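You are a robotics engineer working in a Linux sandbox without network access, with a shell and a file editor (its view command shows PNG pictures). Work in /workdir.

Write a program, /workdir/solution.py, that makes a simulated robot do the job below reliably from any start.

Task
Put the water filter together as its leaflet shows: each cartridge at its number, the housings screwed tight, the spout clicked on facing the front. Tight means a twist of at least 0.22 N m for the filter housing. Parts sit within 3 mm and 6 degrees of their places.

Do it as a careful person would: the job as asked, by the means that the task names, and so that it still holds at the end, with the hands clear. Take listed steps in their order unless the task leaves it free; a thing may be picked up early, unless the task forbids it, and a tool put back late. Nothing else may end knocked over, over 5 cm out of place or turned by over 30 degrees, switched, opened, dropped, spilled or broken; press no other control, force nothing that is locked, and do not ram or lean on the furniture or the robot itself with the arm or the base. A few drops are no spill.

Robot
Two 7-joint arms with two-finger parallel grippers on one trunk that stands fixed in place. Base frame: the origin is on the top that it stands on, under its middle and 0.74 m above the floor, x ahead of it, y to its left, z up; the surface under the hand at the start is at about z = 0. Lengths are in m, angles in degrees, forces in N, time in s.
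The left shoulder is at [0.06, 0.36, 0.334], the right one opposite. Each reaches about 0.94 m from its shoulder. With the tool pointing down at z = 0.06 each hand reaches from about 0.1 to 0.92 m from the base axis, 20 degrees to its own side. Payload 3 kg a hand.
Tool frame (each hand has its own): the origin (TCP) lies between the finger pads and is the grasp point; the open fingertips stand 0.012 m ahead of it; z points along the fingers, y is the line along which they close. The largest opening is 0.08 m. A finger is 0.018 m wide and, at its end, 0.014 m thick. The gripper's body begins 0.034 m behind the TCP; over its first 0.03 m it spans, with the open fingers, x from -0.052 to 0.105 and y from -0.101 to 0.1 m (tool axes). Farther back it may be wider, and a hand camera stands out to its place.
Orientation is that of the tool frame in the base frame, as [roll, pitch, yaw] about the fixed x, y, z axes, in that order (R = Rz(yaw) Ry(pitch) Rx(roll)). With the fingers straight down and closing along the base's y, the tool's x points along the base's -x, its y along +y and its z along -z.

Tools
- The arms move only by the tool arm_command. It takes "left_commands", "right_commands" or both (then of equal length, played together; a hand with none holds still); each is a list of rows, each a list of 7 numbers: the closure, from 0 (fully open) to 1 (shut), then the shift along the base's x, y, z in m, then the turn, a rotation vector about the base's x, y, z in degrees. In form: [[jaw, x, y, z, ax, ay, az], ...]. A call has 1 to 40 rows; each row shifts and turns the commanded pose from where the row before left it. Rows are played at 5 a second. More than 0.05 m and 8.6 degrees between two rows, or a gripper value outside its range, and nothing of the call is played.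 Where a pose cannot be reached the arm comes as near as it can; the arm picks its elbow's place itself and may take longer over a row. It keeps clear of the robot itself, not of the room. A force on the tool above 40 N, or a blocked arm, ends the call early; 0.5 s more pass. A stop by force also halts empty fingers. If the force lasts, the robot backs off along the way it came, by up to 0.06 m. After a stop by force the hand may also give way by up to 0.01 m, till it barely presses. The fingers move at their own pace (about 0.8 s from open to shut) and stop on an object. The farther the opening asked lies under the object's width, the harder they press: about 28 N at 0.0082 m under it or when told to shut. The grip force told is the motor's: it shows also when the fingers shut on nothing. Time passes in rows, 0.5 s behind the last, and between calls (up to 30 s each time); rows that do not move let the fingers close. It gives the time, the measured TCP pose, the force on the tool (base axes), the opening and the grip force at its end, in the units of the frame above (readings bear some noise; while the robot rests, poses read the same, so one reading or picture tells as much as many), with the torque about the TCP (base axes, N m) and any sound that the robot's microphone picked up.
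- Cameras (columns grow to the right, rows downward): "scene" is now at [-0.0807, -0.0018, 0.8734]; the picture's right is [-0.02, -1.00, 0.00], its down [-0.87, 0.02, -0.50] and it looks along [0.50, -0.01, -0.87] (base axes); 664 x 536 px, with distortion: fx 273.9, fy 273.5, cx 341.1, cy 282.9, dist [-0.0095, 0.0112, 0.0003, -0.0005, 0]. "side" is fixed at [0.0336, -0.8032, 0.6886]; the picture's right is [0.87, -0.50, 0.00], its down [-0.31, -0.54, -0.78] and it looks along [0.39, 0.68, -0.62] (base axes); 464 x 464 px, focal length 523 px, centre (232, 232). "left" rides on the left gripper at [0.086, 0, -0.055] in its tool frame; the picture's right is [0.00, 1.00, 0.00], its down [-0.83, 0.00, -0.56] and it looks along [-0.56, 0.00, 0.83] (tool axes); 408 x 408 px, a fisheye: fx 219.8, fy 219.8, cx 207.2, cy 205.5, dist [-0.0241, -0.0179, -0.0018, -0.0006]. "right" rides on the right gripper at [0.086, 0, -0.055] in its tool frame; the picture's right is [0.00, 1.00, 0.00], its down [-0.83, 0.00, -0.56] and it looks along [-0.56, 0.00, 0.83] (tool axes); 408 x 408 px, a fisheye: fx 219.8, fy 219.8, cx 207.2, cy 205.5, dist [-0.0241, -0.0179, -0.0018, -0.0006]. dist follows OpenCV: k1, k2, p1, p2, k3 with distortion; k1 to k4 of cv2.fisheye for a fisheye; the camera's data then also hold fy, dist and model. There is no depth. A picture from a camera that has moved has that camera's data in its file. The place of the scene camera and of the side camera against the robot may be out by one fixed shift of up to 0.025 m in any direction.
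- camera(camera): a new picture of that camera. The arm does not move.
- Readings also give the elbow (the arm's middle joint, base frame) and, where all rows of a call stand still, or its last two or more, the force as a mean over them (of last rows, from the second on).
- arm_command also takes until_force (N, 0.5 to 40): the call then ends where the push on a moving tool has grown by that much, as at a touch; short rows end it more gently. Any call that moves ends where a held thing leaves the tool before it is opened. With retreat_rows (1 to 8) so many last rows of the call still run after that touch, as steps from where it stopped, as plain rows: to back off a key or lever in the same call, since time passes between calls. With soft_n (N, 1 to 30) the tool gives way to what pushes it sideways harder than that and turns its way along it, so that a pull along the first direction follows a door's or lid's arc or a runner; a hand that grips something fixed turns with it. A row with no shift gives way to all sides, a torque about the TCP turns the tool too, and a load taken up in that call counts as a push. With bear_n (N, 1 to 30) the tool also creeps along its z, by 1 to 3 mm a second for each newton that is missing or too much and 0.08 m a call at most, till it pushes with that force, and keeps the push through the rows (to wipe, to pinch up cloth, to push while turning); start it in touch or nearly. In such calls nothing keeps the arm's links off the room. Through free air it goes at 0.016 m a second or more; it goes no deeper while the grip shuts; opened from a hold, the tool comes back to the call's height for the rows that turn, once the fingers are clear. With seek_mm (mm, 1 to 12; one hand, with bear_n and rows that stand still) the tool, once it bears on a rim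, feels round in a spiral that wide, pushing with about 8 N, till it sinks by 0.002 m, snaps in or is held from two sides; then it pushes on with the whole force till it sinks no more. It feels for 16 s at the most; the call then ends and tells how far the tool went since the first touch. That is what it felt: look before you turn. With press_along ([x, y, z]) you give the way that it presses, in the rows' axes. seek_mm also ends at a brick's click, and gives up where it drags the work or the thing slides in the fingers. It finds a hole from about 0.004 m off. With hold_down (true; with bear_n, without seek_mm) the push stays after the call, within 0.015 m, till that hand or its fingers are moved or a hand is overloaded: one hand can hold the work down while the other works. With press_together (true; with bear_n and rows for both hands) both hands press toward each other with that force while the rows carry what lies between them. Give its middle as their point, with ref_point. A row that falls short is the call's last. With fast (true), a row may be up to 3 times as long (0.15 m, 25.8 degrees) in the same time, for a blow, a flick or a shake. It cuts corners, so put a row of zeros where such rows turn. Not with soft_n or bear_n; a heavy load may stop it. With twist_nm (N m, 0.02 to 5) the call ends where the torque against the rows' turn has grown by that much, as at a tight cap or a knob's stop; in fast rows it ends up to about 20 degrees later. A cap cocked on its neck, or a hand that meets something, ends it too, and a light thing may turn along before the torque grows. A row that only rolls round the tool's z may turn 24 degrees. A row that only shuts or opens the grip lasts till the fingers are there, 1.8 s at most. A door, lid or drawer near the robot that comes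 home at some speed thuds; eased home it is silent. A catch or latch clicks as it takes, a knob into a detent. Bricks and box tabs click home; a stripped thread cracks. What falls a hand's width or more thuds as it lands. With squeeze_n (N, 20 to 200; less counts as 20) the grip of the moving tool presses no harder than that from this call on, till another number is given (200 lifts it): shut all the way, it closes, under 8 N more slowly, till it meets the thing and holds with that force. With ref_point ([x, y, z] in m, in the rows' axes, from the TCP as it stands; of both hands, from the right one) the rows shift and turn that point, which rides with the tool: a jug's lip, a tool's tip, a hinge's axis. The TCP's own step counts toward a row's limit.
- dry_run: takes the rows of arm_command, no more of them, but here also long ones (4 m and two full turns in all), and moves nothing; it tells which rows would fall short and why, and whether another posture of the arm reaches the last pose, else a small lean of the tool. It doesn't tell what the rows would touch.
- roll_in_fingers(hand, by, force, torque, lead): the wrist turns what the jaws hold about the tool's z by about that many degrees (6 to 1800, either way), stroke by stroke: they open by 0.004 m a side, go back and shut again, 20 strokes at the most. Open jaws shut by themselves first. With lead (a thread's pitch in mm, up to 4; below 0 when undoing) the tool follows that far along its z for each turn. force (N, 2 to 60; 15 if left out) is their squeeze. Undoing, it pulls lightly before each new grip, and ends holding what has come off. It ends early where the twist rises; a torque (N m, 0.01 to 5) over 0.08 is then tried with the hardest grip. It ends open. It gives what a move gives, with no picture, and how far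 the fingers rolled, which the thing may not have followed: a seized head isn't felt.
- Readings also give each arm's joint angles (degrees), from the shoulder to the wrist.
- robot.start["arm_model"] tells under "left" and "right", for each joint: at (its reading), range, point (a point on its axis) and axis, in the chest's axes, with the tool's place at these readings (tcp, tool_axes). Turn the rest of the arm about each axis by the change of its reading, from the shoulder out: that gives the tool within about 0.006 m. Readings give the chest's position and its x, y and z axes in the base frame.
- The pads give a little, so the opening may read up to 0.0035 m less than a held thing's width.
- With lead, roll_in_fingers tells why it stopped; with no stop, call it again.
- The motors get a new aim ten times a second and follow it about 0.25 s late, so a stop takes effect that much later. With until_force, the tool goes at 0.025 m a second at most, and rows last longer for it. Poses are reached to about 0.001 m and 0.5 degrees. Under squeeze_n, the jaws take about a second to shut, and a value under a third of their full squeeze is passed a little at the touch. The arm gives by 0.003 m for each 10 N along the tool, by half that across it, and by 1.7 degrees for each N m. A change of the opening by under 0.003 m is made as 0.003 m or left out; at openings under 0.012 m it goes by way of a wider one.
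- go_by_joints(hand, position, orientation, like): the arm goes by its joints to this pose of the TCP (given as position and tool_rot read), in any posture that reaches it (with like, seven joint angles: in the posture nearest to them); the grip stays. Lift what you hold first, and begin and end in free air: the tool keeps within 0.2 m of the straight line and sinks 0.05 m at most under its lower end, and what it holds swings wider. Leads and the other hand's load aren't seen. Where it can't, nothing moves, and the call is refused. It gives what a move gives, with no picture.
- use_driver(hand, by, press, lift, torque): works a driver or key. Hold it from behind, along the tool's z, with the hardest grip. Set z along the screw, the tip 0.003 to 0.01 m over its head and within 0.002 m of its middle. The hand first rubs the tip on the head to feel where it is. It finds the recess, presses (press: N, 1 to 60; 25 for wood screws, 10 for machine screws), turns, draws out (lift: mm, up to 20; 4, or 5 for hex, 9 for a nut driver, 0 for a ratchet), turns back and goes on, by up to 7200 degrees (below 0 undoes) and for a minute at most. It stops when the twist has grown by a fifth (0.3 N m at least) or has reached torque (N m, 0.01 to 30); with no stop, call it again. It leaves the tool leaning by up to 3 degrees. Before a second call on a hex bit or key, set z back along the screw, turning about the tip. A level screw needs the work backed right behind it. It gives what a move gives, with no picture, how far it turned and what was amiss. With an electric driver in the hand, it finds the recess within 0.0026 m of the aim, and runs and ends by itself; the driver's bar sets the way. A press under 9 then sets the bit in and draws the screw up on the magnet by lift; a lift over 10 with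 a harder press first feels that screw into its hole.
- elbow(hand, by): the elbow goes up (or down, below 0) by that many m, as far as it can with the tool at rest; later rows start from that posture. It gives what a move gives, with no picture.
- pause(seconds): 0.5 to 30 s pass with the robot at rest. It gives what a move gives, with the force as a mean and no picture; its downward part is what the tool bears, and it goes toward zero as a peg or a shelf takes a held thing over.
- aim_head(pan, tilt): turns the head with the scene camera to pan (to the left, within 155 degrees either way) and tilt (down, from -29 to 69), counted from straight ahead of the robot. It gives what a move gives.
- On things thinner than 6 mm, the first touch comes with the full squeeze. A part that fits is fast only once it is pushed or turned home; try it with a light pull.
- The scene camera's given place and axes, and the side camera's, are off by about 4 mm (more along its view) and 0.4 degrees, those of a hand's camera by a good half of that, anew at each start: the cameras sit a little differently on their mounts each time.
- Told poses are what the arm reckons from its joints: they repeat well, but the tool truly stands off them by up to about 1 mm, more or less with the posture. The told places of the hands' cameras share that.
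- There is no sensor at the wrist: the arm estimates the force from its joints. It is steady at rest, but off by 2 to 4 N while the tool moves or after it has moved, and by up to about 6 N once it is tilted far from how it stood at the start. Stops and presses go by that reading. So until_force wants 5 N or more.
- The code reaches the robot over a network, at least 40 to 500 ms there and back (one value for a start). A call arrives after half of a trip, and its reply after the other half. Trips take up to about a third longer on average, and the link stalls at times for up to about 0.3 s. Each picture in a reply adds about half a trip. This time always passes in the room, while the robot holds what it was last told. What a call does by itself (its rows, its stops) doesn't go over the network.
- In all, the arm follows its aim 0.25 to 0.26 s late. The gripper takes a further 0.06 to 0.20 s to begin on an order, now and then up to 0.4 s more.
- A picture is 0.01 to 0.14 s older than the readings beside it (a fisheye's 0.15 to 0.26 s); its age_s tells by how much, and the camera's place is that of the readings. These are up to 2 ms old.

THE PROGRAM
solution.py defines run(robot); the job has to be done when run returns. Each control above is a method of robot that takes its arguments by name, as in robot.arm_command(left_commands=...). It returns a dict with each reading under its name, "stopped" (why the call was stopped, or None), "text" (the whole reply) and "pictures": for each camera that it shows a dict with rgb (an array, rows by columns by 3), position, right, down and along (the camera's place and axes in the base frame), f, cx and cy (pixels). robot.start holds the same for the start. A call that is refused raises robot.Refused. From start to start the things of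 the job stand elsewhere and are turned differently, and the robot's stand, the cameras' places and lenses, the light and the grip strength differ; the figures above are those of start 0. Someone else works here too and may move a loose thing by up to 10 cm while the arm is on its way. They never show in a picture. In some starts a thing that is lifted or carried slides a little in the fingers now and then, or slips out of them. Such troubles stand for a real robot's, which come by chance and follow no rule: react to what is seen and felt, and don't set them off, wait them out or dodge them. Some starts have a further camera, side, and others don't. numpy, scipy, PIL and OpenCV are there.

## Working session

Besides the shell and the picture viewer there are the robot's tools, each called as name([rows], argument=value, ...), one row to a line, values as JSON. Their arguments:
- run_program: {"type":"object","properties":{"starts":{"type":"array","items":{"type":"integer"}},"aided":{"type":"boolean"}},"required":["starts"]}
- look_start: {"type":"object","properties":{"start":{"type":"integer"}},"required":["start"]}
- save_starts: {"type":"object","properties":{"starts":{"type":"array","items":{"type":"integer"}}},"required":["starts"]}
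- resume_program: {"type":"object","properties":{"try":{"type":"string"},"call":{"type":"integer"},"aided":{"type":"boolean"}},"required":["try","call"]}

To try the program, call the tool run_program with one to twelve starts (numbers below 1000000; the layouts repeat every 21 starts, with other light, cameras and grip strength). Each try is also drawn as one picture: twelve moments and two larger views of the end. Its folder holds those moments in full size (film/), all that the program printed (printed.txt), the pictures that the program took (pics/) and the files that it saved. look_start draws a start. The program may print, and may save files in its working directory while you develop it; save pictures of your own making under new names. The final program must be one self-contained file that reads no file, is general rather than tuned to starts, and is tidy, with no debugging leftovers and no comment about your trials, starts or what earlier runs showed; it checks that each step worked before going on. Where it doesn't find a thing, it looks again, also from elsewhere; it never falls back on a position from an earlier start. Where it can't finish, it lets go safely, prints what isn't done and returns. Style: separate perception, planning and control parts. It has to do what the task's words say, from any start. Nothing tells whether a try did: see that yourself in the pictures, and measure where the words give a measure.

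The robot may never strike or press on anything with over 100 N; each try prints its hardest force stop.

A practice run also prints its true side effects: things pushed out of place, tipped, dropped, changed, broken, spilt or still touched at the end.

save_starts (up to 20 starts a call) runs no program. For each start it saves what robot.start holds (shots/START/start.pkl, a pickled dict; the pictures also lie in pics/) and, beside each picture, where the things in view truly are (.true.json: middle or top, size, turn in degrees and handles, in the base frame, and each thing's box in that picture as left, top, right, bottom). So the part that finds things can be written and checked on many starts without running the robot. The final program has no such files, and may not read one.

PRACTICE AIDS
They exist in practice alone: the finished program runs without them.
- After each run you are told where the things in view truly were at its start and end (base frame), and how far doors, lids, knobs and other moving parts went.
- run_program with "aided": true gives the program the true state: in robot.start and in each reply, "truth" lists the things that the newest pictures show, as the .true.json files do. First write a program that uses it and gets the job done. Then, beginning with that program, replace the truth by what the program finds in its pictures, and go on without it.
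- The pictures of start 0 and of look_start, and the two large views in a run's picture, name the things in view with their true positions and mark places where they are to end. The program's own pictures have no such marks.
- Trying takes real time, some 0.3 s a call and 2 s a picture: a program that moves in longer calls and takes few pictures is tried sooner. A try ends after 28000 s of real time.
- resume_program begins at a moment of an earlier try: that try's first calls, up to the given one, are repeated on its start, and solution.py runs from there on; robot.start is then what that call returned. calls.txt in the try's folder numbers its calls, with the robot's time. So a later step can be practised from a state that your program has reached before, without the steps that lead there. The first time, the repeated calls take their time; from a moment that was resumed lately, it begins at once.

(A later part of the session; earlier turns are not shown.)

```bash
cd /workdir; cat src/g_job.py
```

```text
# ======================================================================================
# The job
# ======================================================================================

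ATTEMPTS = 12
PUSH = 32
TIGHT, SCREW_PACE, SCREW_OPENING = 0.42, 6, 0.063
FREE_TURN, MOST_TURN, WIND_UP = 360 * THREAD_LENGTH / THREAD_PITCH - 10, 1500, 35
HEIGHT_TOLERANCE, PLACE_TOLERANCE, TURN_TOLERANCE = 0.0018, 0.003, 6.0


class Assembly:
    """Fills the seats one after the other, in the leaflet's order."""

    def __init__(self, robot):
        self.crew = Crew(robot)
        self.scene, self.planner = self.crew.scene, self.crew.planner
        self.done, self.in_doubt, self.turned = [], True, dict.fromkeys(SEATS, 0.0)

    def carry_out(self):
        for hand in self.crew.hands.values():
            hand.glide(shift(0, 0, max(0.38 - hand.pose[2, 3], 0)) @ hand.pose, BRISK)
        for seat in SEATS:
            self.complete(seat)
            self.done.append(seat)

    def complete(self, seat):
        self.planner.barred.clear()
        for attempt in range(1, ATTEMPTS + 1):
            try:
                if self.in_doubt:
                    self.crew.survey()
                    self.in_doubt = False
                self.bring(seat)
                self.secure(seat)
                return
            except Setback as setback:
                print(f"{seat.name}: {setback}")
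                dropped = self.crew.recover(setback)
                self.in_doubt |= dropped or isinstance(setback, Lost) or attempt % 3 == 0
                if not isinstance(setback, Barred):
                    self.planner.barred.clear()
        raise Setback(f"{seat.name} could not be fitted")

    def bring(self, seat):
        """Gets a part onto its seat, by way of the table where one grip does not serve or a neighbour is in the way."""
        crew = self.crew
        for _ in range(6):
            if seat in self.scene.filled:
                return None
            if not crew.hand.load:
                reach = self.planner.next_pick(seat)
                if not reach.grip:
                    crew.shove(reach)
                    continue
                crew.pick_up(reach)
            if crew.hand.grip.needs_handover and seat.kind is CAP:
                crew.hand_over()
            reach, seated = self.planner.next_place(crew.hand.name, seat)
            if seated:
                return self.insert(seat, reach)
            crew.set_down(reach)
        raise Setback("the part could not be got into a grip that serves")

    def insert(self, seat, reach):
        crew = self.crew
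        crew.begin(reach)
        hand, crew.link.sounds = crew.hand, ""
        for clearance in (0.02, 0.0005 if seat.kind is RING else 0.004):
            view = crew.look()
            crew.check_load(view)
            self.scene.track_base(view, crew.held())
            above = hand.tool_for(shift(0, 0, seat.entry + clearance) @ self.scene.place_of(seat))
            hand.glide(above, STEADY if clearance > 0.01 else 0.005)
        hand.settle(above, hand.load.pose[:3, 3], 0.0005, tries=12)
        if seat.kind is RING:
            crew.drop_ring()
        else:
            self.lower(seat)
            hand.let_go(grip_opening(seat.kind))
        self.scene.filled.append(seat)
        self.turned[seat] = 0.0
        hand.withdraw()

    def lower(self, seat):
        """Lowers the held part until it bears, feeling round where it catches on a rim, and pushes it home."""
        hand = self.crew.hand
        rest = self.scene.place_of(seat)[2, 3] + THREAD_LENGTH * (seat.kind is HOUSING)

        def height():
            return hand.carried.pose[2, 3] - rest

        entered = min(0.012, 0.55 * seat.entry)
        for _ in range(3):
            if height() > max(entered, seat.entry - 0.008):
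                hand.feel_down(height() - seat.entry + 0.012, 9)
            if 0.012 < height() < seat.entry - 0.008:
                hand.feel_down(height() - 0.008, 12, 0.005)
            if height() < entered:
                hand.feel_down(height() + 0.005, 9)
                break
            hand.wait(5, bear_n=12, seek_mm=4, press_along=[0, 0, -1])
        if not hand.grips(seat.kind):
            raise Setback("the part has left the fingers")
        if height() > entered:
            self.scene.fallen.add(seat.kind)
            raise Setback("the part does not go on")
        if seat.kind is not HOUSING and not self.clicked:
            hand.feel_down(height() + 0.012, PUSH - 9)

    @property
    def clicked(self):
        return "snap" in self.crew.link.sounds

    def inspect(self, seat):
        """The part on a seat, with its pose in the seat's frame."""
        crew, middle = self.crew, carry(self.scene.place_of(seat), seat.kind.middle)
        ahead = carry(inverse(crew.hand.pose), middle)
        if length(ahead[:2]) > 0.06 or not 0 < ahead[2] < 0.22:
            tools = [(shift(middle + 0.09 * Z) @ spin @ pointing_down(0), 0) for spin in SPINS]
            crew.begin(self.planner.best_of_both(bare_reaches(tools, FULL_OPENING, 0.05)))
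        view = crew.look()
        self.scene.track_base(view)
        part = self.scene.inspect(seat, [view])
        if not part:
            self.give_up(seat)
        return part

    def secure(self, seat):
        """Checks a part that has been let go on its seat, and works on it until it is home."""
        {RING: self.flatten, HOUSING: self.tighten, SPOUT: self.click_on}.get(seat.kind, self.press)(seat)

    def give_up(self, seat):
        self.scene.filled.remove(seat)
        self.scene.fallen.add(seat.kind)
        raise Lost("the part is not on its seat")

    def flatten(self, seat):
        ring = self.inspect(seat)
        for attempt in range(5):
            down = self.smooth(seat, ring, wipe=ring.lean > 14 and attempt % 3 < 2)
            ring = self.inspect(seat)
            if down and ring.lean < 4.5:
                return
        raise Setback("the ring does not lie flat")

    def smooth(self, seat, ring, wipe):
        """Pushes a cocked ring down with a finger on either side of the neck, one of them over its raised side.

        Where that side is caught on the neck's rim, the finger first wipes it outward. Tells whether both got down.
        """
        crew, place, wide = self.crew, self.scene.place_of(seat), 0.0455
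        raised = heading(-(place @ ring.pose)[:2, 2])
        tools = [(shift(place[:3, 3] + 0.042 * Z) @ pointing_down(raised + 90 + half + off), 4 * abs(off))
                 for half in (0, 180) for off in (0, 15, -15, 30, -30)]
        crew.begin(self.planner.best_of_both(bare_reaches(tools, wide, 0.08)))
        hand, above = crew.hand, crew.reach.tool
        hand.open_to(0.036 if wipe else wide)
        hand.glide(above)
        hand.settle(above)
        if wipe:
            hand.feel_down(0.013, 6)
            hand.play([np.r_[-0.001 * Z, 0, 0, 0]])
            hand.open_to(wide)
        for stroke in range(8):
            depth = hand.pose[2, 3] - place[2, 3] - 0.0185
            if depth < 0.0015:
                break
            twist = step_between(hand.pose, above @ turn(Z, 12 * (-1) ** stroke))[3:] @ hand.pose[:3, 2]
            hand.roll(twist, min(depth, 0.006), 5, until_force=14)
        hand.withdraw()
        return depth < 0.0015

    def gauge(self, seat, push):
        """By how much a part stands too high, felt with the shut fingertips; a high one is first pushed down."""
        crew, top = self.crew, carry(self.scene.place_of(seat), seat.kind.height * Z)
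        hover = min(seat.entry, 0.016) + 0.004
        tools = [(shift(top + hover * Z) @ spin @ pointing_down(0) @ shift(0, 0, -PAD_TIP), 0) for spin in SPINS]
        reach = self.planner.best_of_both(bare_reaches(tools, 0.0, 0.03))
        crew.begin(reach)
        hand = crew.hand
        hand.open_to(0.0)
        hand.glide(reach.tool, 0.005, until_force=9)
        touched = hand.feel_down(hover + 0.005, 7)
        if touched and (push or hand.pose[2, 3] - PAD_TIP - top[2] > HEIGHT_TOLERANCE):
            hand.feel_down(0.03, 33)
        excess = hand.pose[2, 3] - PAD_TIP - top[2]
        hand.withdraw()
        if not touched or excess < -0.0035:
            self.give_up(seat)
        return excess

    def press(self, seat):
        if self.gauge(seat, push=False) > PLACE_TOLERANCE:
            raise Setback("the part does not go home")

    def click_on(self, seat):
        """A spout that has not clicked yet is pushed home if it faces the front, else it is taken off again."""
        spout = self.inspect(seat)
        askew = abs(heading(spout.pose[:2, 0])) > (TURN_TOLERANCE if self.clicked else 0.7 * TURN_TOLERANCE)
        if askew and not self.clicked:
            self.scene.filled.remove(seat)
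            self.scene.loose.append(Thing(SPOUT, self.scene.place_of(seat) @ spout.pose))
        if askew:
            raise Setback("the spout does not face the front")
        if not self.clicked and self.gauge(seat, push=True) > HEIGHT_TOLERANCE:
            raise Setback("the spout does not click on")

    def tighten(self, seat):
        tight = self.screw(seat)
        if self.gauge(seat, push=False) > HEIGHT_TOLERANCE or not tight:
            raise Setback("the housing is not down and tight")

    def screw(self, seat):
        """Screws a housing down stroke by stroke, and tells whether it was left tight.

        The strokes that run free grip it high, well above its neighbours; those that load it grip well below its rim.
        """
        crew = self.crew
        grip_point = carry(seat.pose, (HOUSING.height - 0.02) * Z)
        reach, stroke = self.planner.screwing(carry(self.scene.base.pose, grip_point), SCREW_OPENING)
        crew.begin(reach)
        hand = crew.hand
        hand.open_to(SCREW_OPENING)
        hand.glide(shift(0, 0, 0.045) @ reach.tool)
        self.scene.track_base(crew.look())
        low = frame(carry(self.scene.base.pose, grip_point), reach.tool[:3, :3])
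        high = shift(0, 0, 0.01) @ low
        hand.glide(high, 0.005, until_force=9)
        stroke, tight, free = min(stroke, SCREW_PACE * (MOST_ROWS - 1)), False, True
        for _ in range(int(MOST_TURN / stroke) + 3):
            hand.settle(high if self.turned[seat] < FREE_TURN - SCREW_PACE else low)
            start = hand.pose, hand.joints
            tight = self.turn_housing(seat, stroke)
            free = hand.let_go(SCREW_OPENING)
            if tight or not free:
                break
            hand.settle(frame(high[:3, 3], hand.pose[:3, :3]), tolerance=0.003)
            hand.roll(-hand.rolled_since(*start))
        free &= hand.slip_off()
        hand.withdraw()
        return tight and free

    def turn_housing(self, seat, stroke):
        """One stroke: brisk while the thread runs free, by feel where it should end. Tells whether it got tight."""
        hand, slack, left = self.crew.hand, self.crew.hand.twist, FREE_TURN - self.turned[seat]
        hand.clamp(SQUEEZE)
        if not hand.grips(HOUSING):
            hand.open_to(SCREW_OPENING)
            raise Setback("the fingers missed the housing")
        start, tight = (hand.pose, hand.joints), False
        if left < -FREE_TURN:
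            self.set_on_again(seat)
        elif -2 * WIND_UP < left <= SCREW_PACE:
            tight = hand.wind_up(slack, TIGHT, WIND_UP)
            self.turned[seat] = FREE_TURN if tight else self.turned[seat] + hand.rolled_since(*start)
        else:
            degrees = min(stroke, left) if left > 0 else stroke
            stopped = hand.roll(degrees, THREAD_PITCH * degrees / 360, SCREW_PACE, twist_nm=0.45)
            self.turned[seat] = FREE_TURN if stopped else self.turned[seat] + hand.rolled_since(*start)
        return tight

    def set_on_again(self, seat):
        """Lifts a housing that spins without having caught its thread, and lowers it onto the thread's start."""
        hand = self.crew.hand
        start = hand.pose
        hand.play(hand.steps_to(shift(0, 0, 2 * THREAD_LENGTH) @ start, CREEP), until_force=8)
        hand.feel_down(hand.pose[2, 3] - start[2, 3], 9)
        self.turned[seat] = 0.0

    def finish(self):
        """Puts down whatever is still held and clears the table of both arms."""
        crew = self.crew
        for _ in range(3):
            try:
                if crew.hand.load:
                    crew.set_down(self.planner.next_place(crew.hand.name, None)[0])
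                for name in (crew.hand.name,) + HANDS:
                    crew.park(name)
                return
            except Setback as setback:
                print(f"Clearing up: {setback}")
                crew.recover(setback)


def run(robot):
    assembly = Assembly(robot)
    try:
        assembly.carry_out()
    except Exception as trouble:
        print(f"Stopped: {trouble!r}")
    assembly.finish()
    left = [seat.name for seat in SEATS if seat not in assembly.done]
    print("Not done: " + ", ".join(left) if left else "The water filter is put together.")
```

```bash
cd /workdir; cat src/f_control.py
```

```text
# ======================================================================================
# Control
# ======================================================================================

FULL_OPENING = 0.08
ROW_TURN, ROW_ROLL, MOST_ROWS = 8.0, 20.0, 40
BRISK, STEADY, CREEP = 0.025, 0.012, 0.002
LONGEST_HOP = 75.0
SQUEEZE, RING_SQUEEZE = 40, 20
JOINT_FRICTION = 0.3
ROCKING = (6, 9, 12)


class Link:
    """Passes calls on to the robot and keeps its latest readings."""

    def __init__(self, robot):
        self.robot, self.reading, self.sounds = robot, robot.start, ""

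    def call(self, control, **arguments):
        try:
            reply = getattr(self.robot, control)(**arguments)
        except self.robot.Refused as refusal:
            raise Barred(f"{control} was refused: {refusal}") from refusal
        if "left_position" in reply:
            self.reading = reply
            self.sounds += reply.get("heard") or ""
        return reply


class Hand:
    """One arm with its gripper: the readings and the elementary moves. `load` is what it holds, in the tool's frame."""

    def __init__(self, name, link):
        self.name, self.link, self.arm = name, link, Arm(name, link.reading)
        self.closure = float(np.clip(1 - self.gap / FULL_OPENING, 0, 1))
        self.load = None

    def read(self, quantity):
        return np.array(self.link.reading[f"{self.name}_{quantity}"])

    @property
    def pose(self):
        return frame(self.read("position"), Rotation.from_euler("xyz", self.read("tool_rot"), degrees=True).as_matrix())

    @property
    def joints(self):
        return self.read("joint angles")

    @property
    def gap(self):
        return float(self.read("finger_gap"))

    @property
    def twist(self):
        """The torque that acts on the tool against a clockwise roll."""
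        return -self.read("moment") @ self.pose[:3, 2]

    @property
    def carried(self):
        return Thing(self.load.kind, self.pose @ self.load.pose)

    @property
    def grip(self):
        return Grip(self.load.kind, inverse(self.load.pose))

    def grips(self, kind):
        return 0.5 * grip_width(kind) < self.gap < grip_width(kind) + 0.004

    def body(self):
        """Balls that cover the arm as it stands."""
        middles, radii = self.arm.placed_balls(self.joints, np.zeros((0, 4)))
        gripper = np.vstack([HAND_BALLS, finger_balls(self.gap)])
        return np.vstack([np.c_[middles[0], radii], np.c_[carry(self.pose, gripper[:, :3]), gripper[:, 3]],
                          STAND_BALLS + (*self.arm.shoulder[:2], 0, 0)])

    def rows(self, steps):
        return {f"{self.name}_commands": [[self.closure, *map(float, step)] for step in steps]}

    def play(self, steps, **options):
        """Plays the steps and tells why they were stopped, if they were."""
        for first in range(0, len(steps), MOST_ROWS):
            reply = self.link.call("arm_command", **self.rows(steps[first:first + MOST_ROWS]), **options)
            if reply["stopped"]:
                return reply["stopped"]
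        return None

    def steps_to(self, goal, pace):
        step = step_between(self.pose, goal)
        count = int(max(length(step[:3]) / pace, length(step[3:]) / ROW_TURN)) + 1
        return [step / count] * count

    def can_reach(self, *goals):
        """Whether the robot itself finds the straight ways through these poses open."""
        steps = [step_between(start, goal) for start, goal in zip((self.pose,) + goals, goals)]
        return "every row is in reach" in self.link.call("dry_run", **self.rows(steps))["text"]

    def glide(self, goal, pace=STEADY, **options):
        """A straight move through free air."""
        for _ in range(2):
            stop = self.play(self.steps_to(goal, pace), **options)
            if stop:
                raise (Barred if "blocked" in stop else Setback)(f"the {self.name} hand was stopped: {stop}")
            if length(self.pose[:3, 3] - goal[:3, 3]) < 0.006:
                return
        raise Barred(f"the {self.name} hand fell short")

    def settle(self, goal, point=np.zeros(3), tolerance=0.0008, tries=4):
        """Corrects what is left after a move, until a point of the tool's frame is where it should be."""
        for _ in range(tries):
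            step = step_between(self.pose, goal)
            there = length(carry(goal, point) - carry(self.pose, point)) < tolerance and length(step[3:]) < 0.6
            if there or self.play(self.steps_to(stepped(self.pose, 0.8 * step), 2 * CREEP), until_force=12):
                return

    def feel_down(self, depth, force, pace=CREEP):
        """Creeps down and tells whether the push rose to that force."""
        return bool(self.play(self.steps_to(shift(0, 0, -depth) @ self.pose, pace), until_force=force))

    def roll(self, degrees, sink=0.0, pace=ROW_ROLL, **options):
        """Turns the tool about its own z and tells why that was stopped, if it was."""
        count = int(abs(degrees) / pace) + 1
        return self.play([np.r_[-sink * Z, degrees * self.pose[:3, 2]] / count] * count, **options)

    def wind_up(self, slack, rise, degrees):
        """Rolls on by small steps, and tells whether the twist against it rose by so much above that of free turning.

        `slack` is what the twist read with open fingers; the joints' own friction adds a little to it in turning.
        """
        twists, free = [slack], slack + JOINT_FRICTION / 2
        while degrees > 0:
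            step = 1 if twists[-1] > free + rise / 3 else 2
            if self.play([np.r_[0, 0, 0, step * self.pose[:3, 2]]] + [np.zeros(6)] * 2):
                return False
            twists.append(self.twist)
            degrees -= step
            if len(twists) > 6:
                free = min(np.median(twists[1:-3]), slack + JOINT_FRICTION)
            if np.mean(twists[-2:]) > free + rise:
                return True
        return False

    def rolled_since(self, pose, joints):
        """How far the tool has turned about its own z since it had that pose and posture."""
        by_wrist = self.arm.roll_sense * (self.joints[6] - joints[6])
        return by_wrist + (step_between(pose, self.pose)[3:] @ pose[:3, 2] - by_wrist + 180) % 360 - 180

    def wait(self, rows=1, **options):
        return self.play([np.zeros(6)] * rows, **options)

    def open_to(self, opening):
        self.closure, self.load = float(np.clip(1 - opening / FULL_OPENING, 0, 1)), None
        return self.wait() if abs(self.gap - opening) > 0.001 else None

    def clamp(self, squeeze):
        self.closure = 1.0
        self.wait(squeeze_n=squeeze)

    def let_go(self, opening):
        """Eases the fingers open around a mounted part, and tells whether they came free without being rocked."""
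        rows = [[1 - gap / FULL_OPENING] + [0.0] * 6 for gap in (self.gap + 0.0035, self.gap + 0.007, opening)]
        self.closure, self.load = rows[-1][0], None
        reply = self.link.call("arm_command", **{f"{self.name}_commands": rows})
        caught = reply["stopped"] or self.gap < opening - 0.0011
        for tilt in ROCKING:
            if self.gap < opening - 0.0011:
                self.rock(tilt)
        return not caught

    def slip_off(self):
        """Lifts the open fingers off a mounted part, and tells whether they came free without being rocked."""
        start = self.pose
        for attempt, tilt in enumerate(3 * ROCKING):
            if not self.play(self.steps_to(shift(0, 0, 0.036) @ start, CREEP), until_force=10):
                return attempt == 0
            self.play(self.steps_to(start, CREEP))
            self.rock(tilt)
        return False

    def rock(self, tilt):
        step = np.r_[0, 0, 0, tilt / 4 * self.pose[:3, 1]]
        self.play([step] * 4 + [-step] * 8 + [step] * 4)

    def hop(self, joints, splits=2):
        """A straight move of the joints, in shorter parts where it is long or the robot refuses it."""
        if effort(self.joints, joints) <= LONGEST_HOP:
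            goal = self.arm.tool_poses(joints)[0]
            angles = Rotation.from_matrix(goal[:3, :3]).as_euler("xyz", degrees=True)
            try:
                reply = self.link.call("go_by_joints", hand=self.name, position=goal[:3, 3].tolist(),
                                       orientation=angles.tolist(), like=joints.tolist())
            except Barred:
                if not splits:
                    raise
                splits -= 1
            else:
                if reply["stopped"]:
                    raise Setback(f"the {self.name} arm was stopped: {reply['stopped']}")
                return
        self.hop((self.joints + joints) / 2, splits)
        self.hop(joints, splits)

    def withdraw(self):
        """Rises clear of the table: straight up with a load, else back along the fingers."""
        if self.load:
            way = (CARRYING_HEIGHT - self.carried.floor) * Z
        else:
            way = back_way(self.pose, max(LIFT + PAD_TIP - self.pose[2, 3], 0.07 * (self.pose[2, 3] < 0.16)))
        if way[2] > 0.01:
            self.glide(shift(way) @ self.pose, BRISK)

    def tool_for(self, target):
        """The tool pose that brings the load to the target; a round load keeps its spin."""
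        if self.load.kind.symmetric:
            axis, wanted = self.carried.pose[:3, 2], target[:3, 2]
            aligned = turn(unit(np.cross(axis, wanted)), angle_between(axis, wanted)) @ self.carried.pose
            target = frame(target[:3, 3], aligned[:3, :3])
        return target @ inverse(self.load.pose)


class Crew:
    """Both hands at the table: looking, travelling, picking up and putting down."""

    def __init__(self, robot):
        self.link = Link(robot)
        self.hands = {name: Hand(name, self.link) for name in HANDS}
        self.cameras = {name: Camera(robot.start["pictures"][name]) for name in HANDS}
        self.scene = Scene()
        self.planner = Planner(self.scene, self.hands)
        self.calibrated, self.surveys, self.mishap = set(), 0, None
        self.hand, self.reach = self.hands["left"], None

    def held(self):
        return [hand.carried for hand in self.hands.values() if hand.load]

    def look(self, ignored=()):
        picture = self.link.call("camera", camera=self.hand.name)["pictures"][self.hand.name]
        body = np.vstack([hand.body() for hand in self.hands.values()] + [POST_BALLS, *map(load_balls, ignored)])
        return View(picture, self.cameras[self.hand.name], body, self.scene.things() + self.held())

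    def move_arm(self, name, joints):
        hand = self.hands[name]
        if effort(hand.joints, joints) > 3:
            for posture in self.planner.route(name, joints):
                hand.hop(posture)

    def park(self, name):
        if effort(self.hands[name].joints, self.planner.parking[name]) > 15:
            self.move_arm(name, self.planner.parking[name])

    def travel(self, name, joints):
        """Makes that hand the one at work, with the other out of its way, and brings it to a posture."""
        self.park(OTHER[name])
        self.hand = self.hands[name]
        self.move_arm(name, joints)

    def begin(self, reach):
        """Goes to the start of a reach and makes sure that the arm can go on from there."""
        if not reach:
            raise Setback("there is no way for a hand to get there")
        self.reach = reach
        self.travel(reach.hand, reach.joints)
        if not self.hand.can_reach(reach.tool):
            raise Barred(f"the {reach.hand} arm cannot make its reach")

    def view_from(self, hands, tools):
        """Views from the handiest of some tool poses: one, or none if no arm can get there."""
        reaches = bare_reaches([(tool, 0) for tool in tools], FULL_OPENING, 0.01)
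        reach = cheapest(self.planner.best(name, reaches, CAUTIONS[1]) for name in hands)
        if not reach:
            return []
        self.travel(reach.hand, reach.joints)
        return [self.look(ignored=self.held())]

    def close_views(self, point):
        return [view for tools in close_lookouts(point)
                for view in self.view_from([self.hand.name], tools) or self.view_from(HANDS, tools)]

    def survey(self):
        """Looks over the whole table, from other places each time; closely at a mishap and where a part has strayed."""
        self.surveys += 1
        before, held, mishap, self.mishap = self.scene.loose, [thing.kind for thing in self.held()], self.mishap, None
        views = [] if mishap is None else self.close_views(mishap)
        for side, name in (0.42, "right"), (0.42, "left"), (0.13, "left"), (0.13, "right"):
            views += self.view_from([name], [lookout(name, side, self.surveys - 1)])
            if side < 0.2 and name not in self.calibrated:
                self.scene.find_fixtures(views)
                for tool in base_lookouts(self.scene.base, self.hands[name].arm):
                    views += self.view_from([name], [tool])
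                self.scene.calibrate(self.cameras[name], [view for view in views if view.camera is self.cameras[name]])
                self.calibrated.add(name)
        missing = self.scene.find_parts(views, held)
        doubts = self.scene.strays(before)
        if missing and self.scene.fallen:
            doubts.append(carry(self.scene.base.pose, (*(NECKS + [NIPPLE])[self.surveys % 4], 0)))
        doubts = [point for point in doubts if mishap is None or length((point - mishap)[:2]) > 0.09]
        if doubts:
            self.scene.find_parts(views + self.close_views(doubts[0]), held)

    def follow_part(self, reach):
        """Looks at the part ahead of the hand and corrects the reach for it."""
        view, part, before = self.look(), reach.part, reach.part.pose
        self.scene.track(part, view)
        self.scene.track_neighbours(part.middle, view)
        step = step_between(reach.tool, part.pose @ inverse(before) @ reach.tool)
        if length(step[:3]) > 0.015 or length(step[3:]) > 15:
            self.reach = None
            raise Setback(f"the {part.kind.name} has moved")
        reach.tool = stepped(reach.tool, step)
        if not self.planner.is_clear(reach):
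            raise Setback(f"there is no room around the {part.kind.name}")

    def pick_up(self, reach):
        hand, part = self.hands[reach.hand], reach.part
        hand.open_to(grip_opening(part.kind))
        self.begin(reach)
        self.follow_part(reach)
        hand.glide(shift(back_way(reach.tool, 0.04)) @ reach.tool)
        self.follow_part(reach)
        if part.kind is RING:
            self.straddle_wall(reach.tool)
        else:
            hand.glide(reach.tool, 0.005, until_force=9)
            hand.settle(reach.tool, tolerance=0.001)
        in_hand = inverse(hand.pose) @ part.pose
        hand.clamp(RING_SQUEEZE if part.kind is RING else SQUEEZE)
        if not hand.grips(part.kind):
            hand.open_to(grip_opening(part.kind))
            raise Setback(f"the fingers missed the {part.kind.name}")
        self.scene.loose.remove(part)
        centring = (inverse(reach.grip.tool) - in_hand)[1] @ (*part.kind.middle, 1)
        hand.load = Thing(part.kind, shift(0, centring, 0) @ in_hand)
        hand.glide(shift(reach.way_out) @ hand.pose, 0.016)
        self.check_load(self.look())

    def hand_over(self):
        """Passes the held cap to the other hand."""
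        giver, taker = self.hand, self.hands[OTHER[self.hand.name]]
        giving, taking = self.planner.meeting(giver.name)
        self.begin(giving)
        giver.glide(giving.tool)
        self.check_load(self.look())
        taker.open_to(grip_opening(CAP))
        self.move_arm(taker.name, taking.joints)
        tool = frame(carry(giver.carried.pose @ inverse(taking.target), taking.tool[:3, 3]), taking.tool[:3, :3])
        try:
            taker.glide(tool, 0.005, until_force=9)
            taker.clamp(SQUEEZE)
            if not taker.grips(CAP):
                raise Setback("the fingers missed the cap")
            self.hand, taker.load = taker, Thing(CAP, inverse(taker.pose) @ giver.carried.pose)
        finally:
            spare = self.hands[OTHER[self.hand.name]]
            spare.open_to(grip_opening(CAP))
            spare.glide(spare.pose @ shift(0, 0, -0.12))
        self.check_load(self.look())

    def straddle_wall(self, tool):
        """Brings the fingertips down on both sides of a ring's wall, to just above what the ring lies on."""
        hand, above = self.hand, tool @ shift(0, 0, -0.007)
        hand.glide(above, 0.005, until_force=9)
        hand.settle(above, tolerance=0.0007)
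        touched = hand.play(hand.steps_to(tool @ shift(0, 0, 0.005), 0.001), until_force=5)
        short = carry(inverse(hand.pose), tool[:3, 3])[2]
        if short > 0.003:
            raise Setback("the fingers did not get down beside the ring")
        hand.settle(tool @ shift(0, 0, min(-short - 0.0008, 0.002) if touched else 0.001))

    def shove(self, reach):
        """Shoves a part that no hand can get round into the open, with the shut fingertips."""
        hand = self.hands[reach.hand]
        hand.open_to(0.0)
        self.begin(reach)
        self.follow_part(reach)
        hand.glide(shift(back_way(reach.tool, 0.05)) @ reach.tool)
        hand.glide(reach.tool, 0.004, until_force=9)
        hand.play(hand.steps_to(shift(reach.way_out) @ hand.pose, 0.003), until_force=15)
        hand.glide(shift(reach.way_in) @ hand.pose)
        self.planner.failed.append(reach)
        self.scene.fallen.add(reach.part.kind)
        self.mishap = reach.part.middle + reach.way_out
        self.survey()

    def drop_ring(self):
        """Lets a ring fall around the neck under it. One that clings to the inner finger is stripped off on the rim."""
        hand, ring, start = self.hand, self.hand.load, self.hand.pose
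        inward = unit((hand.carried.middle - start[:3, 3]) * (1, 1, 0))
        hand.open_to(0.0095)
        clinging = Thing(RING, shift(0, np.sign(ring.middle[1]) * (hand.gap / 2 - RING_WALL), 0) @ ring.pose)
        for tilt in (6, 10):
            if not is_in_hand(clinging, hand.pose, self.look()):
                return
            hand.glide(stepped(start, np.r_[-0.004 * inward, tilt * np.cross(Z, inward)]), 0.003)
            hand.feel_down(0.0045, 5, 0.001)
            hand.glide(start, 0.003)

    def check_load(self, view):
        """Makes sure that the part is still held, and finds how it lies in the fingers by now."""
        hand = self.hand
        if not hand.grips(hand.load.kind):
            raise Lost(f"the {hand.load.kind.name} has left the fingers")
        hand.load = find_in_hand(hand.load, hand.pose, view) or hand.load
        if hand.load.kind in self.scene.fallen and is_reversed(hand.carried, [view], []):
            hand.load = hand.load.reversed()
            raise Setback(f"the {hand.load.kind.name} is held the wrong way round")

    def set_down(self, reach):
        """Puts the held part down on the table."""
        self.begin(reach)
        hand, view, kind = self.hand, self.look(), self.hand.load.kind
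        self.check_load(view)
        self.scene.track_neighbours(reach.target[:3, 3], view, self.held())
        if nearest_surface(self.scene.things(), carry(reach.target, kind.skin)).min() < 0.005:
            raise Setback("the free spot has been taken")
        hand.glide(hand.tool_for(shift(0, 0, 0.01) @ reach.target))
        hand.feel_down(0.014, 6)
        if hand.carried.floor > 0.004:
            raise Setback(f"the {kind.name} did not reach the table")
        part = Thing(kind, frame((*hand.carried.pose[:2, 3], reach.target[2, 3]), reach.target[:3, :3]))
        self.scene.loose.append(part)
        self.planner.failed.append(reach)
        hand.open_to(grip_opening(kind))
        hand.withdraw()
        self.scene.track(part, self.look())

    def recover(self, setback):
        """Gets the hand at work into the clear after a setback, and tells whether it has lost its load."""
        hand = self.hand
        if self.reach:
            (self.planner.barred if isinstance(setback, Barred) else self.planner.failed).append(self.reach)
            self.mishap = hand.pose[:3, 3]
        self.reach, loaded = None, bool(hand.load)
        for _ in range(2):
            if hand.load and not hand.grips(hand.load.kind):
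                self.scene.fallen.add(hand.load.kind)
                hand.load = None
            with contextlib.suppress(Setback):
                hand.withdraw()
        return loaded and not hand.load
```

```bash
cd /workdir; cat src/e_planning.py | sed -n 1,330p
```

```text
# ======================================================================================
# Planning
# ======================================================================================

CLUTTER_TOP = 0.115
CORNER_FROM_BASE, NEAREST_CORNER = (0.46, -0.85), (0.72, -0.72)
LIFT = 0.15
CARRYING_HEIGHT = 0.17
SHOVES = ((0.06, 0), (0.06, 30), (0.06, -30), (0.04, 30), (0.04, -30))
PAD_TIP, PAD_HALF_WIDTH, FINGER_THICKNESS = 0.012, 0.009, 0.014
STEEPEST, LEAST_GAP = -0.33, 0.002
CAUTIONS = (1.0, 0.7, 0.45)
UPRIGHT, LYING, INVERTED = 0, 90, 180
MEETING_POINT = (0.45, 0.0, 0.4)
SPINS = [turn(Z, yaw) for yaw in range(0, 360, 15)]
JOINT_WEIGHTS = np.array([1.0, 1.0, 1.0, 1.0, 0.8, 0.6, 0.35])
READY = np.array([10.0, -20.0, 0.0, 125.0, 0.0, 75.0, -45.0])


def grip_width(kind):
    return {RING: 2 * RING_WALL, SPOUT: 0.022}.get(kind, 2 * kind.radius)


def grip_opening(kind):
    return grip_width(kind) + 2 * {RING: 0.0045, SPOUT: 0.008}.get(kind, 0.009)


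class Grip:
    """A way to hold a part: the tool's pose in the part's frame, and a cost."""

    def __init__(self, kind, tool, cost=0.0):
        self.kind, self.tool, self.cost = kind, tool, cost
        self.hand_balls = np.vstack([HAND_BALLS, finger_balls(grip_opening(kind))])
        self.load_balls = load_balls(Thing(kind, inverse(tool)))

    @property
    def needs_handover(self):
        """Whether a cap is held by its open end. Too flat to be turned over on the table, it has to change hands."""
        return self.kind is CAP and self.tool[2, 2] > 0.5

    @property
    def spares_tube(self):
        """Whether the hand gets into this grip on the spout, and shuts, without touching the tube."""
        way = self.hand_balls[:, :3] - np.linspace(0, 0.06, 9)[:, None, None] * Z
        shut = finger_balls(grip_width(SPOUT))
        return ((nearest_surface(SPOUT.solids, carry(self.tool, way)) - self.hand_balls[:, 3]).min() > 0.002
                and (nearest_surface(SPOUT.solids[2:], carry(self.tool, shut[:, :3])) - shut[:, 3]).min() > 0.0025)


def grip_across(kind, height, yaw, tilt, depth=0.003, cost=0.0):
    """The pads meet the part's axis at that height, `depth` ahead of the TCP."""
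    return Grip(kind, shift(0, 0, height) @ pointing_down(yaw, tilt) @ shift(0, 0, -depth), cost)


def pad_drop(tilt, depth):
    """How far the lowest corner of a tilted pad lies under the point of contact."""
    return (PAD_TIP - depth) * np.cos(np.radians(tilt)) + PAD_HALF_WIDTH * abs(np.sin(np.radians(tilt)))


@functools.cache
def upright_grips(kind):
    """Grips on a standing part; those of a round part may be spun about its axis."""
    tilts = (0, 15, -15, 28, -28, 38, -38, 48, -48)
    if kind is RING:
        depth = PAD_TIP - RING_WALL + 0.0005
        return [Grip(RING, shift(0, side * RING_RADIUS, 0.0005 + pad_drop(tilt, depth)) @ pointing_down(0, tilt)
                     @ shift(np.sign(tilt) * 0.005, 0, -depth), 12 * abs(tilt))
                for tilt in (0, 12, -12, 24, -24, 36, -36) for side in (1, -1)]
    if kind is CAP:
        return [grip_across(CAP, 0.0025 + pad_drop(tilt, 0.0065), 0, tilt, 0.0065, 4 * abs(tilt)) for tilt in tilts]
    if kind is SPOUT:
        slants = (0.047, 0), (0.047, 25), (0.047, -25), (0.04, 25), (0.04, 40), (0.047, -40), (0.03, 45), (0.03, -45)
        out_of_sight = {yaw: 500 * (abs(yaw) > 90) for yaw in range(-180, 180, 15)}
        grips = [grip_across(SPOUT, height, yaw, tilt, 0.005, 2 * abs(tilt) + 2 * abs(yaw % 180 - 90) + cost)
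                 for height, tilt in slants for yaw, cost in out_of_sight.items()]
        return [grip for grip in grips if grip.spares_tube]
    return [grip_across(kind, kind.height - 0.016, 0, tilt, cost=4 * abs(tilt)) for tilt in tilts]


def lying_grips(part):
    """Grips across a part that lies on its side, clear of what it lies on. The slanted ones serve to stand it up."""
    kind, upward = part.kind, heading(part.pose[2, :2])
    depth = {SPOUT: 0.0075, CAP: 0.0065}.get(kind, 0.003)

    def height(tilt):
        if kind is CAP:
            return 0.0025 + pad_drop(tilt, depth)
        if kind is SPOUT:
            return 0.03 if tilt < 60 else 0.036
        return kind.height - 0.018 if tilt < 70 else 0.55 * kind.height if tilt < 130 else 0.02

    costs = {tilt: 3 * abs(tilt - 45) for tilt in (45, 35, 28, 55, 66)} | {90: 0, 75: 60, 108: 60, 125: 120, 138: 180}
    grips = [grip_across(kind, height(tilt), upward + yaw + roll, side * tilt, depth, cost + 8 * abs(roll))
             for tilt, cost in costs.items() for yaw, side in ((0, 1), (180, -1)) for roll in (0, 9, -9, 18, -18)]
    tips = np.array(rectangle(0, 0, PAD_TIP, 2 * PAD_HALF_WIDTH, grip_opening(kind) + 2 * FINGER_THICKNESS))
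    grips = [grip for grip in grips if carry(part.pose @ grip.tool, tips)[:, 2].min() > part.floor + 0.0005]
    return [grip for grip in grips if kind is not SPOUT or grip.spares_tube]


def grips_on(part):
    if part.lean > 135:
        return [Grip(part.kind, part.kind.inverted @ grip.tool, grip.cost) for grip in upright_grips(part.kind)]
    return upright_grips(part.kind) if part.lean < 45 else lying_grips(part)


def table_gap(tool):
    """How far the gripper's body stays above the table, less a reserve."""
    return (carry(tool, HAND_BALLS[:, :3])[:, 2] - HAND_BALLS[:, 3]).min() - 0.003


def is_usable(tool, play=0.0):
    """Whether the hand can work in that pose, also if it comes out tilted by so much more."""
    tilted = (tool @ turn(Y, tilt) for tilt in {play, -play})
    return all(each[2, 2] < STEEPEST and table_gap(each) > LEAST_GAP for each in tilted)


def resting_poses(grip, lean, play=0.0):
    """Poses over the origin in which a part can be stood up, laid down or stood on its head from that grip."""
    kind = grip.kind
    as_held = kind.lying @ turn(Z, -heading(grip.tool[:2, 2]))
    lying = LYING_SPOUTS if kind is SPOUT else [as_held]
    stances = {UPRIGHT: [np.eye(4)], LYING: lying, INVERTED: [kind.inverted]}[lean]
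    if lean == LYING and kind is SPOUT and not any(is_usable(stance @ grip.tool, play) for stance in stances):
        stances = [shift(0, 0, -Thing(kind, as_held).floor) @ as_held]
    return [spin @ stance for stance in stances if is_usable(stance @ grip.tool, play) for spin in SPINS]


def grips_to_rest(part, lean):
    """The grips on a part from which it can be put down with that lean, even if it turns a little in the fingers."""
    return [grip for grip in grips_on(part) if resting_poses(grip, lean, play=3.0)]


class Reach:
    """A tool pose at work with the straight ways in and out, and once planned the arm and its posture to start from."""

    def __init__(self, tool, way_in, way_out, hand_balls, cost=0.0, grip=None, part=None, target=None):
        self.tool, self.way_in, self.way_out, self.hand_balls, self.cost = tool, way_in, way_out, hand_balls, cost
        self.grip, self.part, self.target = grip, part, target
        self.hand = self.joints = None


def back_way(tool, rise):
    """The way back along the fingers that rises by so much."""
    return tool[:3, 2] * rise / tool[2, 2]


def spun(pose, kind):
    return [pose @ spin for spin in SPINS] if kind.symmetric else [pose]


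def pick_reaches(part, grips):
    poses = [part.pose] if 45 < part.lean < 135 else spun(part.pose, part.kind)
    tools = [(grip, pose @ grip.tool) for grip, pose in itertools.product(grips, poses)]
    return [Reach(tool, back_way(tool, LIFT), back_way(tool, LIFT), grip.hand_balls, grip.cost, grip, part)
            for grip, tool in tools if is_usable(tool)]


def place_reaches(grip, targets):
    """Ways to set the held part straight down at one of the target poses."""
    tools = [(target, target @ grip.tool) for target in targets]
    return [Reach(tool, (CARRYING_HEIGHT - target[2, 3]) * Z, back_way(tool, max(0.07, LIFT + PAD_TIP - tool[2, 3])),
                  grip.hand_balls, grip=grip, target=target) for target, tool in tools if is_usable(tool)]


def meeting_reaches(grip, targets):
    """Ways along the fingers to a part that is in mid-air at one of the target poses."""
    tools = [(target, target @ grip.tool) for target in targets]
    return [Reach(tool, -0.12 * tool[:3, 2], -0.12 * tool[:3, 2], grip.hand_balls, target=target)
            for target, tool in tools]


def bare_reaches(tools, opening, rise):
    """Ways for the empty hand straight down to one of the tool poses."""
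    balls = np.vstack([HAND_BALLS, finger_balls(opening)])
    return [Reach(tool, rise * Z, rise * Z, balls, cost) for tool, cost in tools]


def shoving_reaches(part):
    """Ways for the shut fingertips to come down beside a part, or behind it on the deck, and to shove it along."""
    balls, reaches, backs = np.vstack([HAND_BALLS, finger_balls(0.0)]), [], np.arange(0.12, 0, -0.002)
    levels = max(part.floor + 0.004, part.middle[2] - 0.012), DECK + 0.004
    quarters, tilts = (0, 90, 180, 270), (0, 12, -12, 25, -25, 38)
    choices = itertools.product(quarters, (0, 0.33, -0.33), levels, quarters, tilts)
    for side, off_middle, level, yaw, tilt in choices:
        course = heading(part.pose[:2, 2]) + side
        ahead, across = turn(Z, course)[:3, :2].T
        aim = part.middle + across * off_middle * (part.kind.height if side % 180 else part.kind.radius)
        tool = shift(*aim[:2], level + pad_drop(tilt, 0)) @ pointing_down(course + yaw, tilt)
        gaps = part.distance(carry(tool, balls[:, :3]) - backs[:, None, None] * ahead) - balls[:, 3]
        first = np.argmax(gaps.min(1) < 0.004)
        if first and gaps[first, :len(HAND_BALLS)].min() > 0.008:
            tool = shift(-backs[first - 1] * ahead) @ tool
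            cost = 4 * abs(tilt) + 200 * abs(off_middle) + yaw % 180
            reaches += [Reach(tool, back_way(tool, LIFT), far * turn(Z, course + slant)[:3, 0], balls,
                              cost + 2 * abs(slant), part=part) for far, slant in SHOVES]
    return reaches


def lookout(hand, side, turn_count=0):
    """A tool pose high above the table from which the hand's camera sees much of it; each turn has other ones."""
    x, yaw, tilt = ((0.46, 0, 22), (0.36, 25, 5), (0.52, -20, 30), (0.4, 0, 10))[turn_count % 4]
    sign = 1 if hand == "left" else -1
    return shift(x, sign * side, 0.36) @ pointing_down(sign * yaw, tilt)


def base_lookouts(base, arm):
    """Tool poses close above the base from which the camera sees it from three sides."""
    ahead = heading(base.middle - arm.shoulder)
    return [base.pose @ shift(*at, 0.18) @ pointing_down(ahead + yaw) for at, yaw in zip(NECKS, (45, -25, -95))]


def close_lookouts(point):
    """For each of three sides, tool poses that give the camera a close, slanted view of the table under a point."""
    return [[shift(*point[:2], 0.22) @ pointing_down(side + yaw) @ shift(0.04, 0, 0) for yaw in (-30, 0, 30)]
            for side in (-120, 0, 120)]


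def effort(start, end):
    return length((end - start) * JOINT_WEIGHTS)


class Workspace:
    """What one arm has to keep clear of while the other stands still, and the ways through it."""

    def __init__(self, hand, arms, postures, things, caution=1.0):
        other = OTHER[hand]
        self.hand, self.arm, self.now, self.things, self.caution = hand, arms[hand], postures[hand], things, caution
        self.pedestals = [self.arm.pedestal, arms[other].pedestal]
        middles, self.other_radii = arms[other].placed_balls(postures[other], COARSE_HAND)
        self.other_middles = middles[0]
        self.corner = things[0].pose[:2, 3] + CORNER_FROM_BASE if things else NEAREST_CORNER
        self.random = np.random.default_rng(0)

    def room_gap(self, middles, radii):
        """The least distance from the things, and from the foot of the head's post, for each set of balls."""
        gaps = np.full(middles.shape[:2], 0.06)
        low = middles[..., 2] - radii < 0.33
        if low.any():
            gaps[low] = nearest_surface(self.things + POST, middles[low]) - np.broadcast_to(radii, low.shape)[low]
        return gaps.min(1)

    def robot_slack(self, middles, radii):
        """By how much each posture keeps the distances that the robot wants from itself."""
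        def between(first, second, second_radii):
            squares = length(first)[..., None] ** 2 + length(second)[..., None, :] ** 2 \
                - 2 * first @ np.swapaxes(second, -1, -2)
            return (np.sqrt(np.maximum(squares, 0)) - second_radii).min(-1)

        links = len(self.arm.balls)
        outer, hand = slice(21, None), slice(links, None)
        from_pedestals = np.where(np.arange(10, len(radii)) < links + len(COARSE_HAND), 0.043, 0.018) * self.caution
        walls = np.minimum(self.corner[0] - middles[:, 10:, 0], middles[:, 10:, 1] - self.corner[1])
        from_other_arm = between(middles[:, 10:], self.other_middles, self.other_radii)
        slack = [nearest_surface(self.pedestals, middles[:, 10:]) - radii[10:] - from_pedestals,
                 nearest_surface(POST, middles[:, 10:]) - radii[10:] - 0.025 * self.caution + 0.008,
                 from_other_arm - radii[10:] - 0.05 - 0.035 * self.caution,
                 between(middles[:, outer], middles[:, :10], radii[:10]) - radii[outer] - 0.005,
                 between(middles[:, hand], middles[:, :21], radii[:21]) - radii[hand] - 0.025 * self.caution,
                 middles[:, 5:25, 2] - radii[5:25] - 0.06,
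                 walls - radii[10:] - 0.02 * self.caution]
        return np.concatenate(slack, axis=1).min(1)

    def travel_slack(self, joints, tool_balls):
        middles, radii = self.arm.placed_balls(joints, np.vstack([COARSE_HAND, tool_balls]))
        height = (middles[:, 5:, 2] - radii[5:]).min(1) - CLUTTER_TOP
        return np.c_[self.robot_slack(middles, radii), self.room_gap(middles, radii) - 0.02, height]

    def straight(self, start, goal, tool_balls, least):
        joints = np.linspace(start, goal, int(np.abs(goal - start).max() / 2) + 2)
        return all((self.travel_slack(part, tool_balls) >= least).all() for part in (joints[::5], joints))

    def route(self, goal, tool_balls):
        """Postures to pass through, by straight moves of the joints, from the present one to the goal."""
        least = np.minimum(0, self.travel_slack([self.now, goal], tool_balls).min(0) - 0.003)

        def leg(start, end):
            if self.straight(start, end, tool_balls, least):
                return [end]
            spread = np.linspace(4, 35, 150)[:, None] / JOINT_WEIGHTS * self.random.normal(size=(150, 7))
            vias = start + self.random.uniform(0.15, 0.85, (150, 1)) * (end - start) + spread
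            vias = np.clip(vias, self.arm.low + 8, self.arm.high - 8)
            vias = vias[(self.travel_slack(vias, tool_balls) > (0.005, 0.005, 0.04)).all(1)]
            for via in sorted(vias, key=lambda via: effort(start, via) + effort(via, end))[:25]:
                if self.straight(start, via, tool_balls, least) and self.straight(via, end, tool_balls, least):
                    return [via, end]
            return None

        raised = self.arm.solve(shift(0, 0, 0.12) @ self.arm.tool_poses([self.now, goal]), [self.now, goal])[0]
        for middles in ([], raised, [READY], [raised[0], READY, raised[1]],
                        [(READY + goal) / 2], [(READY + self.now) / 2]):
            stops = [self.now, *middles, goal]
            legs = list(itertools.takewhile(bool, map(leg, stops, stops[1:])))
            if len(legs) > len(middles):
                return sum(legs, [])
        return None

    def hand_gaps(self, reaches):
        """The least distance from everything, on the ways of each reach, of the open hand and of what it picks up."""
        def gaps_along(shares, way, balls):
            middles = np.concatenate([carry(reach.tool, balls(reach)[:, :3]) + np.outer(shares, way(reach))[:, None]
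                                      for reach in reaches])
            return self.room_gap(middles, balls(reaches[0])[:, 3]).reshape(len(reaches), -1).min(1)

        way_in, way_out, hand_balls = map(operator.attrgetter, ("way_in", "way_out", "hand_balls"))
        part, grip, load = reaches[0].part, reaches[0].grip, operator.attrgetter("grip.load_balls")
        lowest = 0.02 if part and grip and part.kind is RING else 0
        gaps = gaps_along((lowest, 0.08, 0.16, 0.3, 0.5, 0.75, 1), way_out, hand_balls)
        if part and grip:
            gaps = np.minimum(gaps, gaps_along(np.linspace(0.1, 0.8, 6), way_out, load) + 0.005)
        elif part:
            gaps = np.minimum(gaps, gaps_along(np.linspace(0.15, 1, 6), way_in, hand_balls))
        return np.minimum(gaps, [table_gap(reach.tool) for reach in reaches])

    def follow(self, joints, tools, ways, balls):
        """Postures at the ends of straight ways from the tool poses, and the least slack on each."""
        slack, links = np.full(len(joints), np.inf), len(self.arm.balls)
        elbow_play = 0.015 * self.caution * (self.arm.link_of_ball < 6)
        for share in (0, 0.2, 0.45, 0.7, 1):
            goals = tools.copy()
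            goals[:, :3, 3] += share * ways
            joints, reached = self.arm.solve(goals, joints, rounds=8, margin=-9)
            middles, radii = self.arm.placed_balls(joints, balls)
            limits = np.minimum(joints - self.arm.low, self.arm.high - joints).min(1)
            slack = np.min([slack, self.robot_slack(middles, radii), (limits - 3) * 0.003, np.where(reached, 1, -1),
                            self.room_gap(middles[:, :links], radii[:links] + elbow_play) - 0.015], axis=0)
        return joints, slack

    def workable(self, reaches, guesses=5, wanted=8):
        """The cheapest of the reaches that the arm can make, each with its posture, best first."""
        gaps = self.hand_gaps(reaches) if reaches else np.zeros(0)
```

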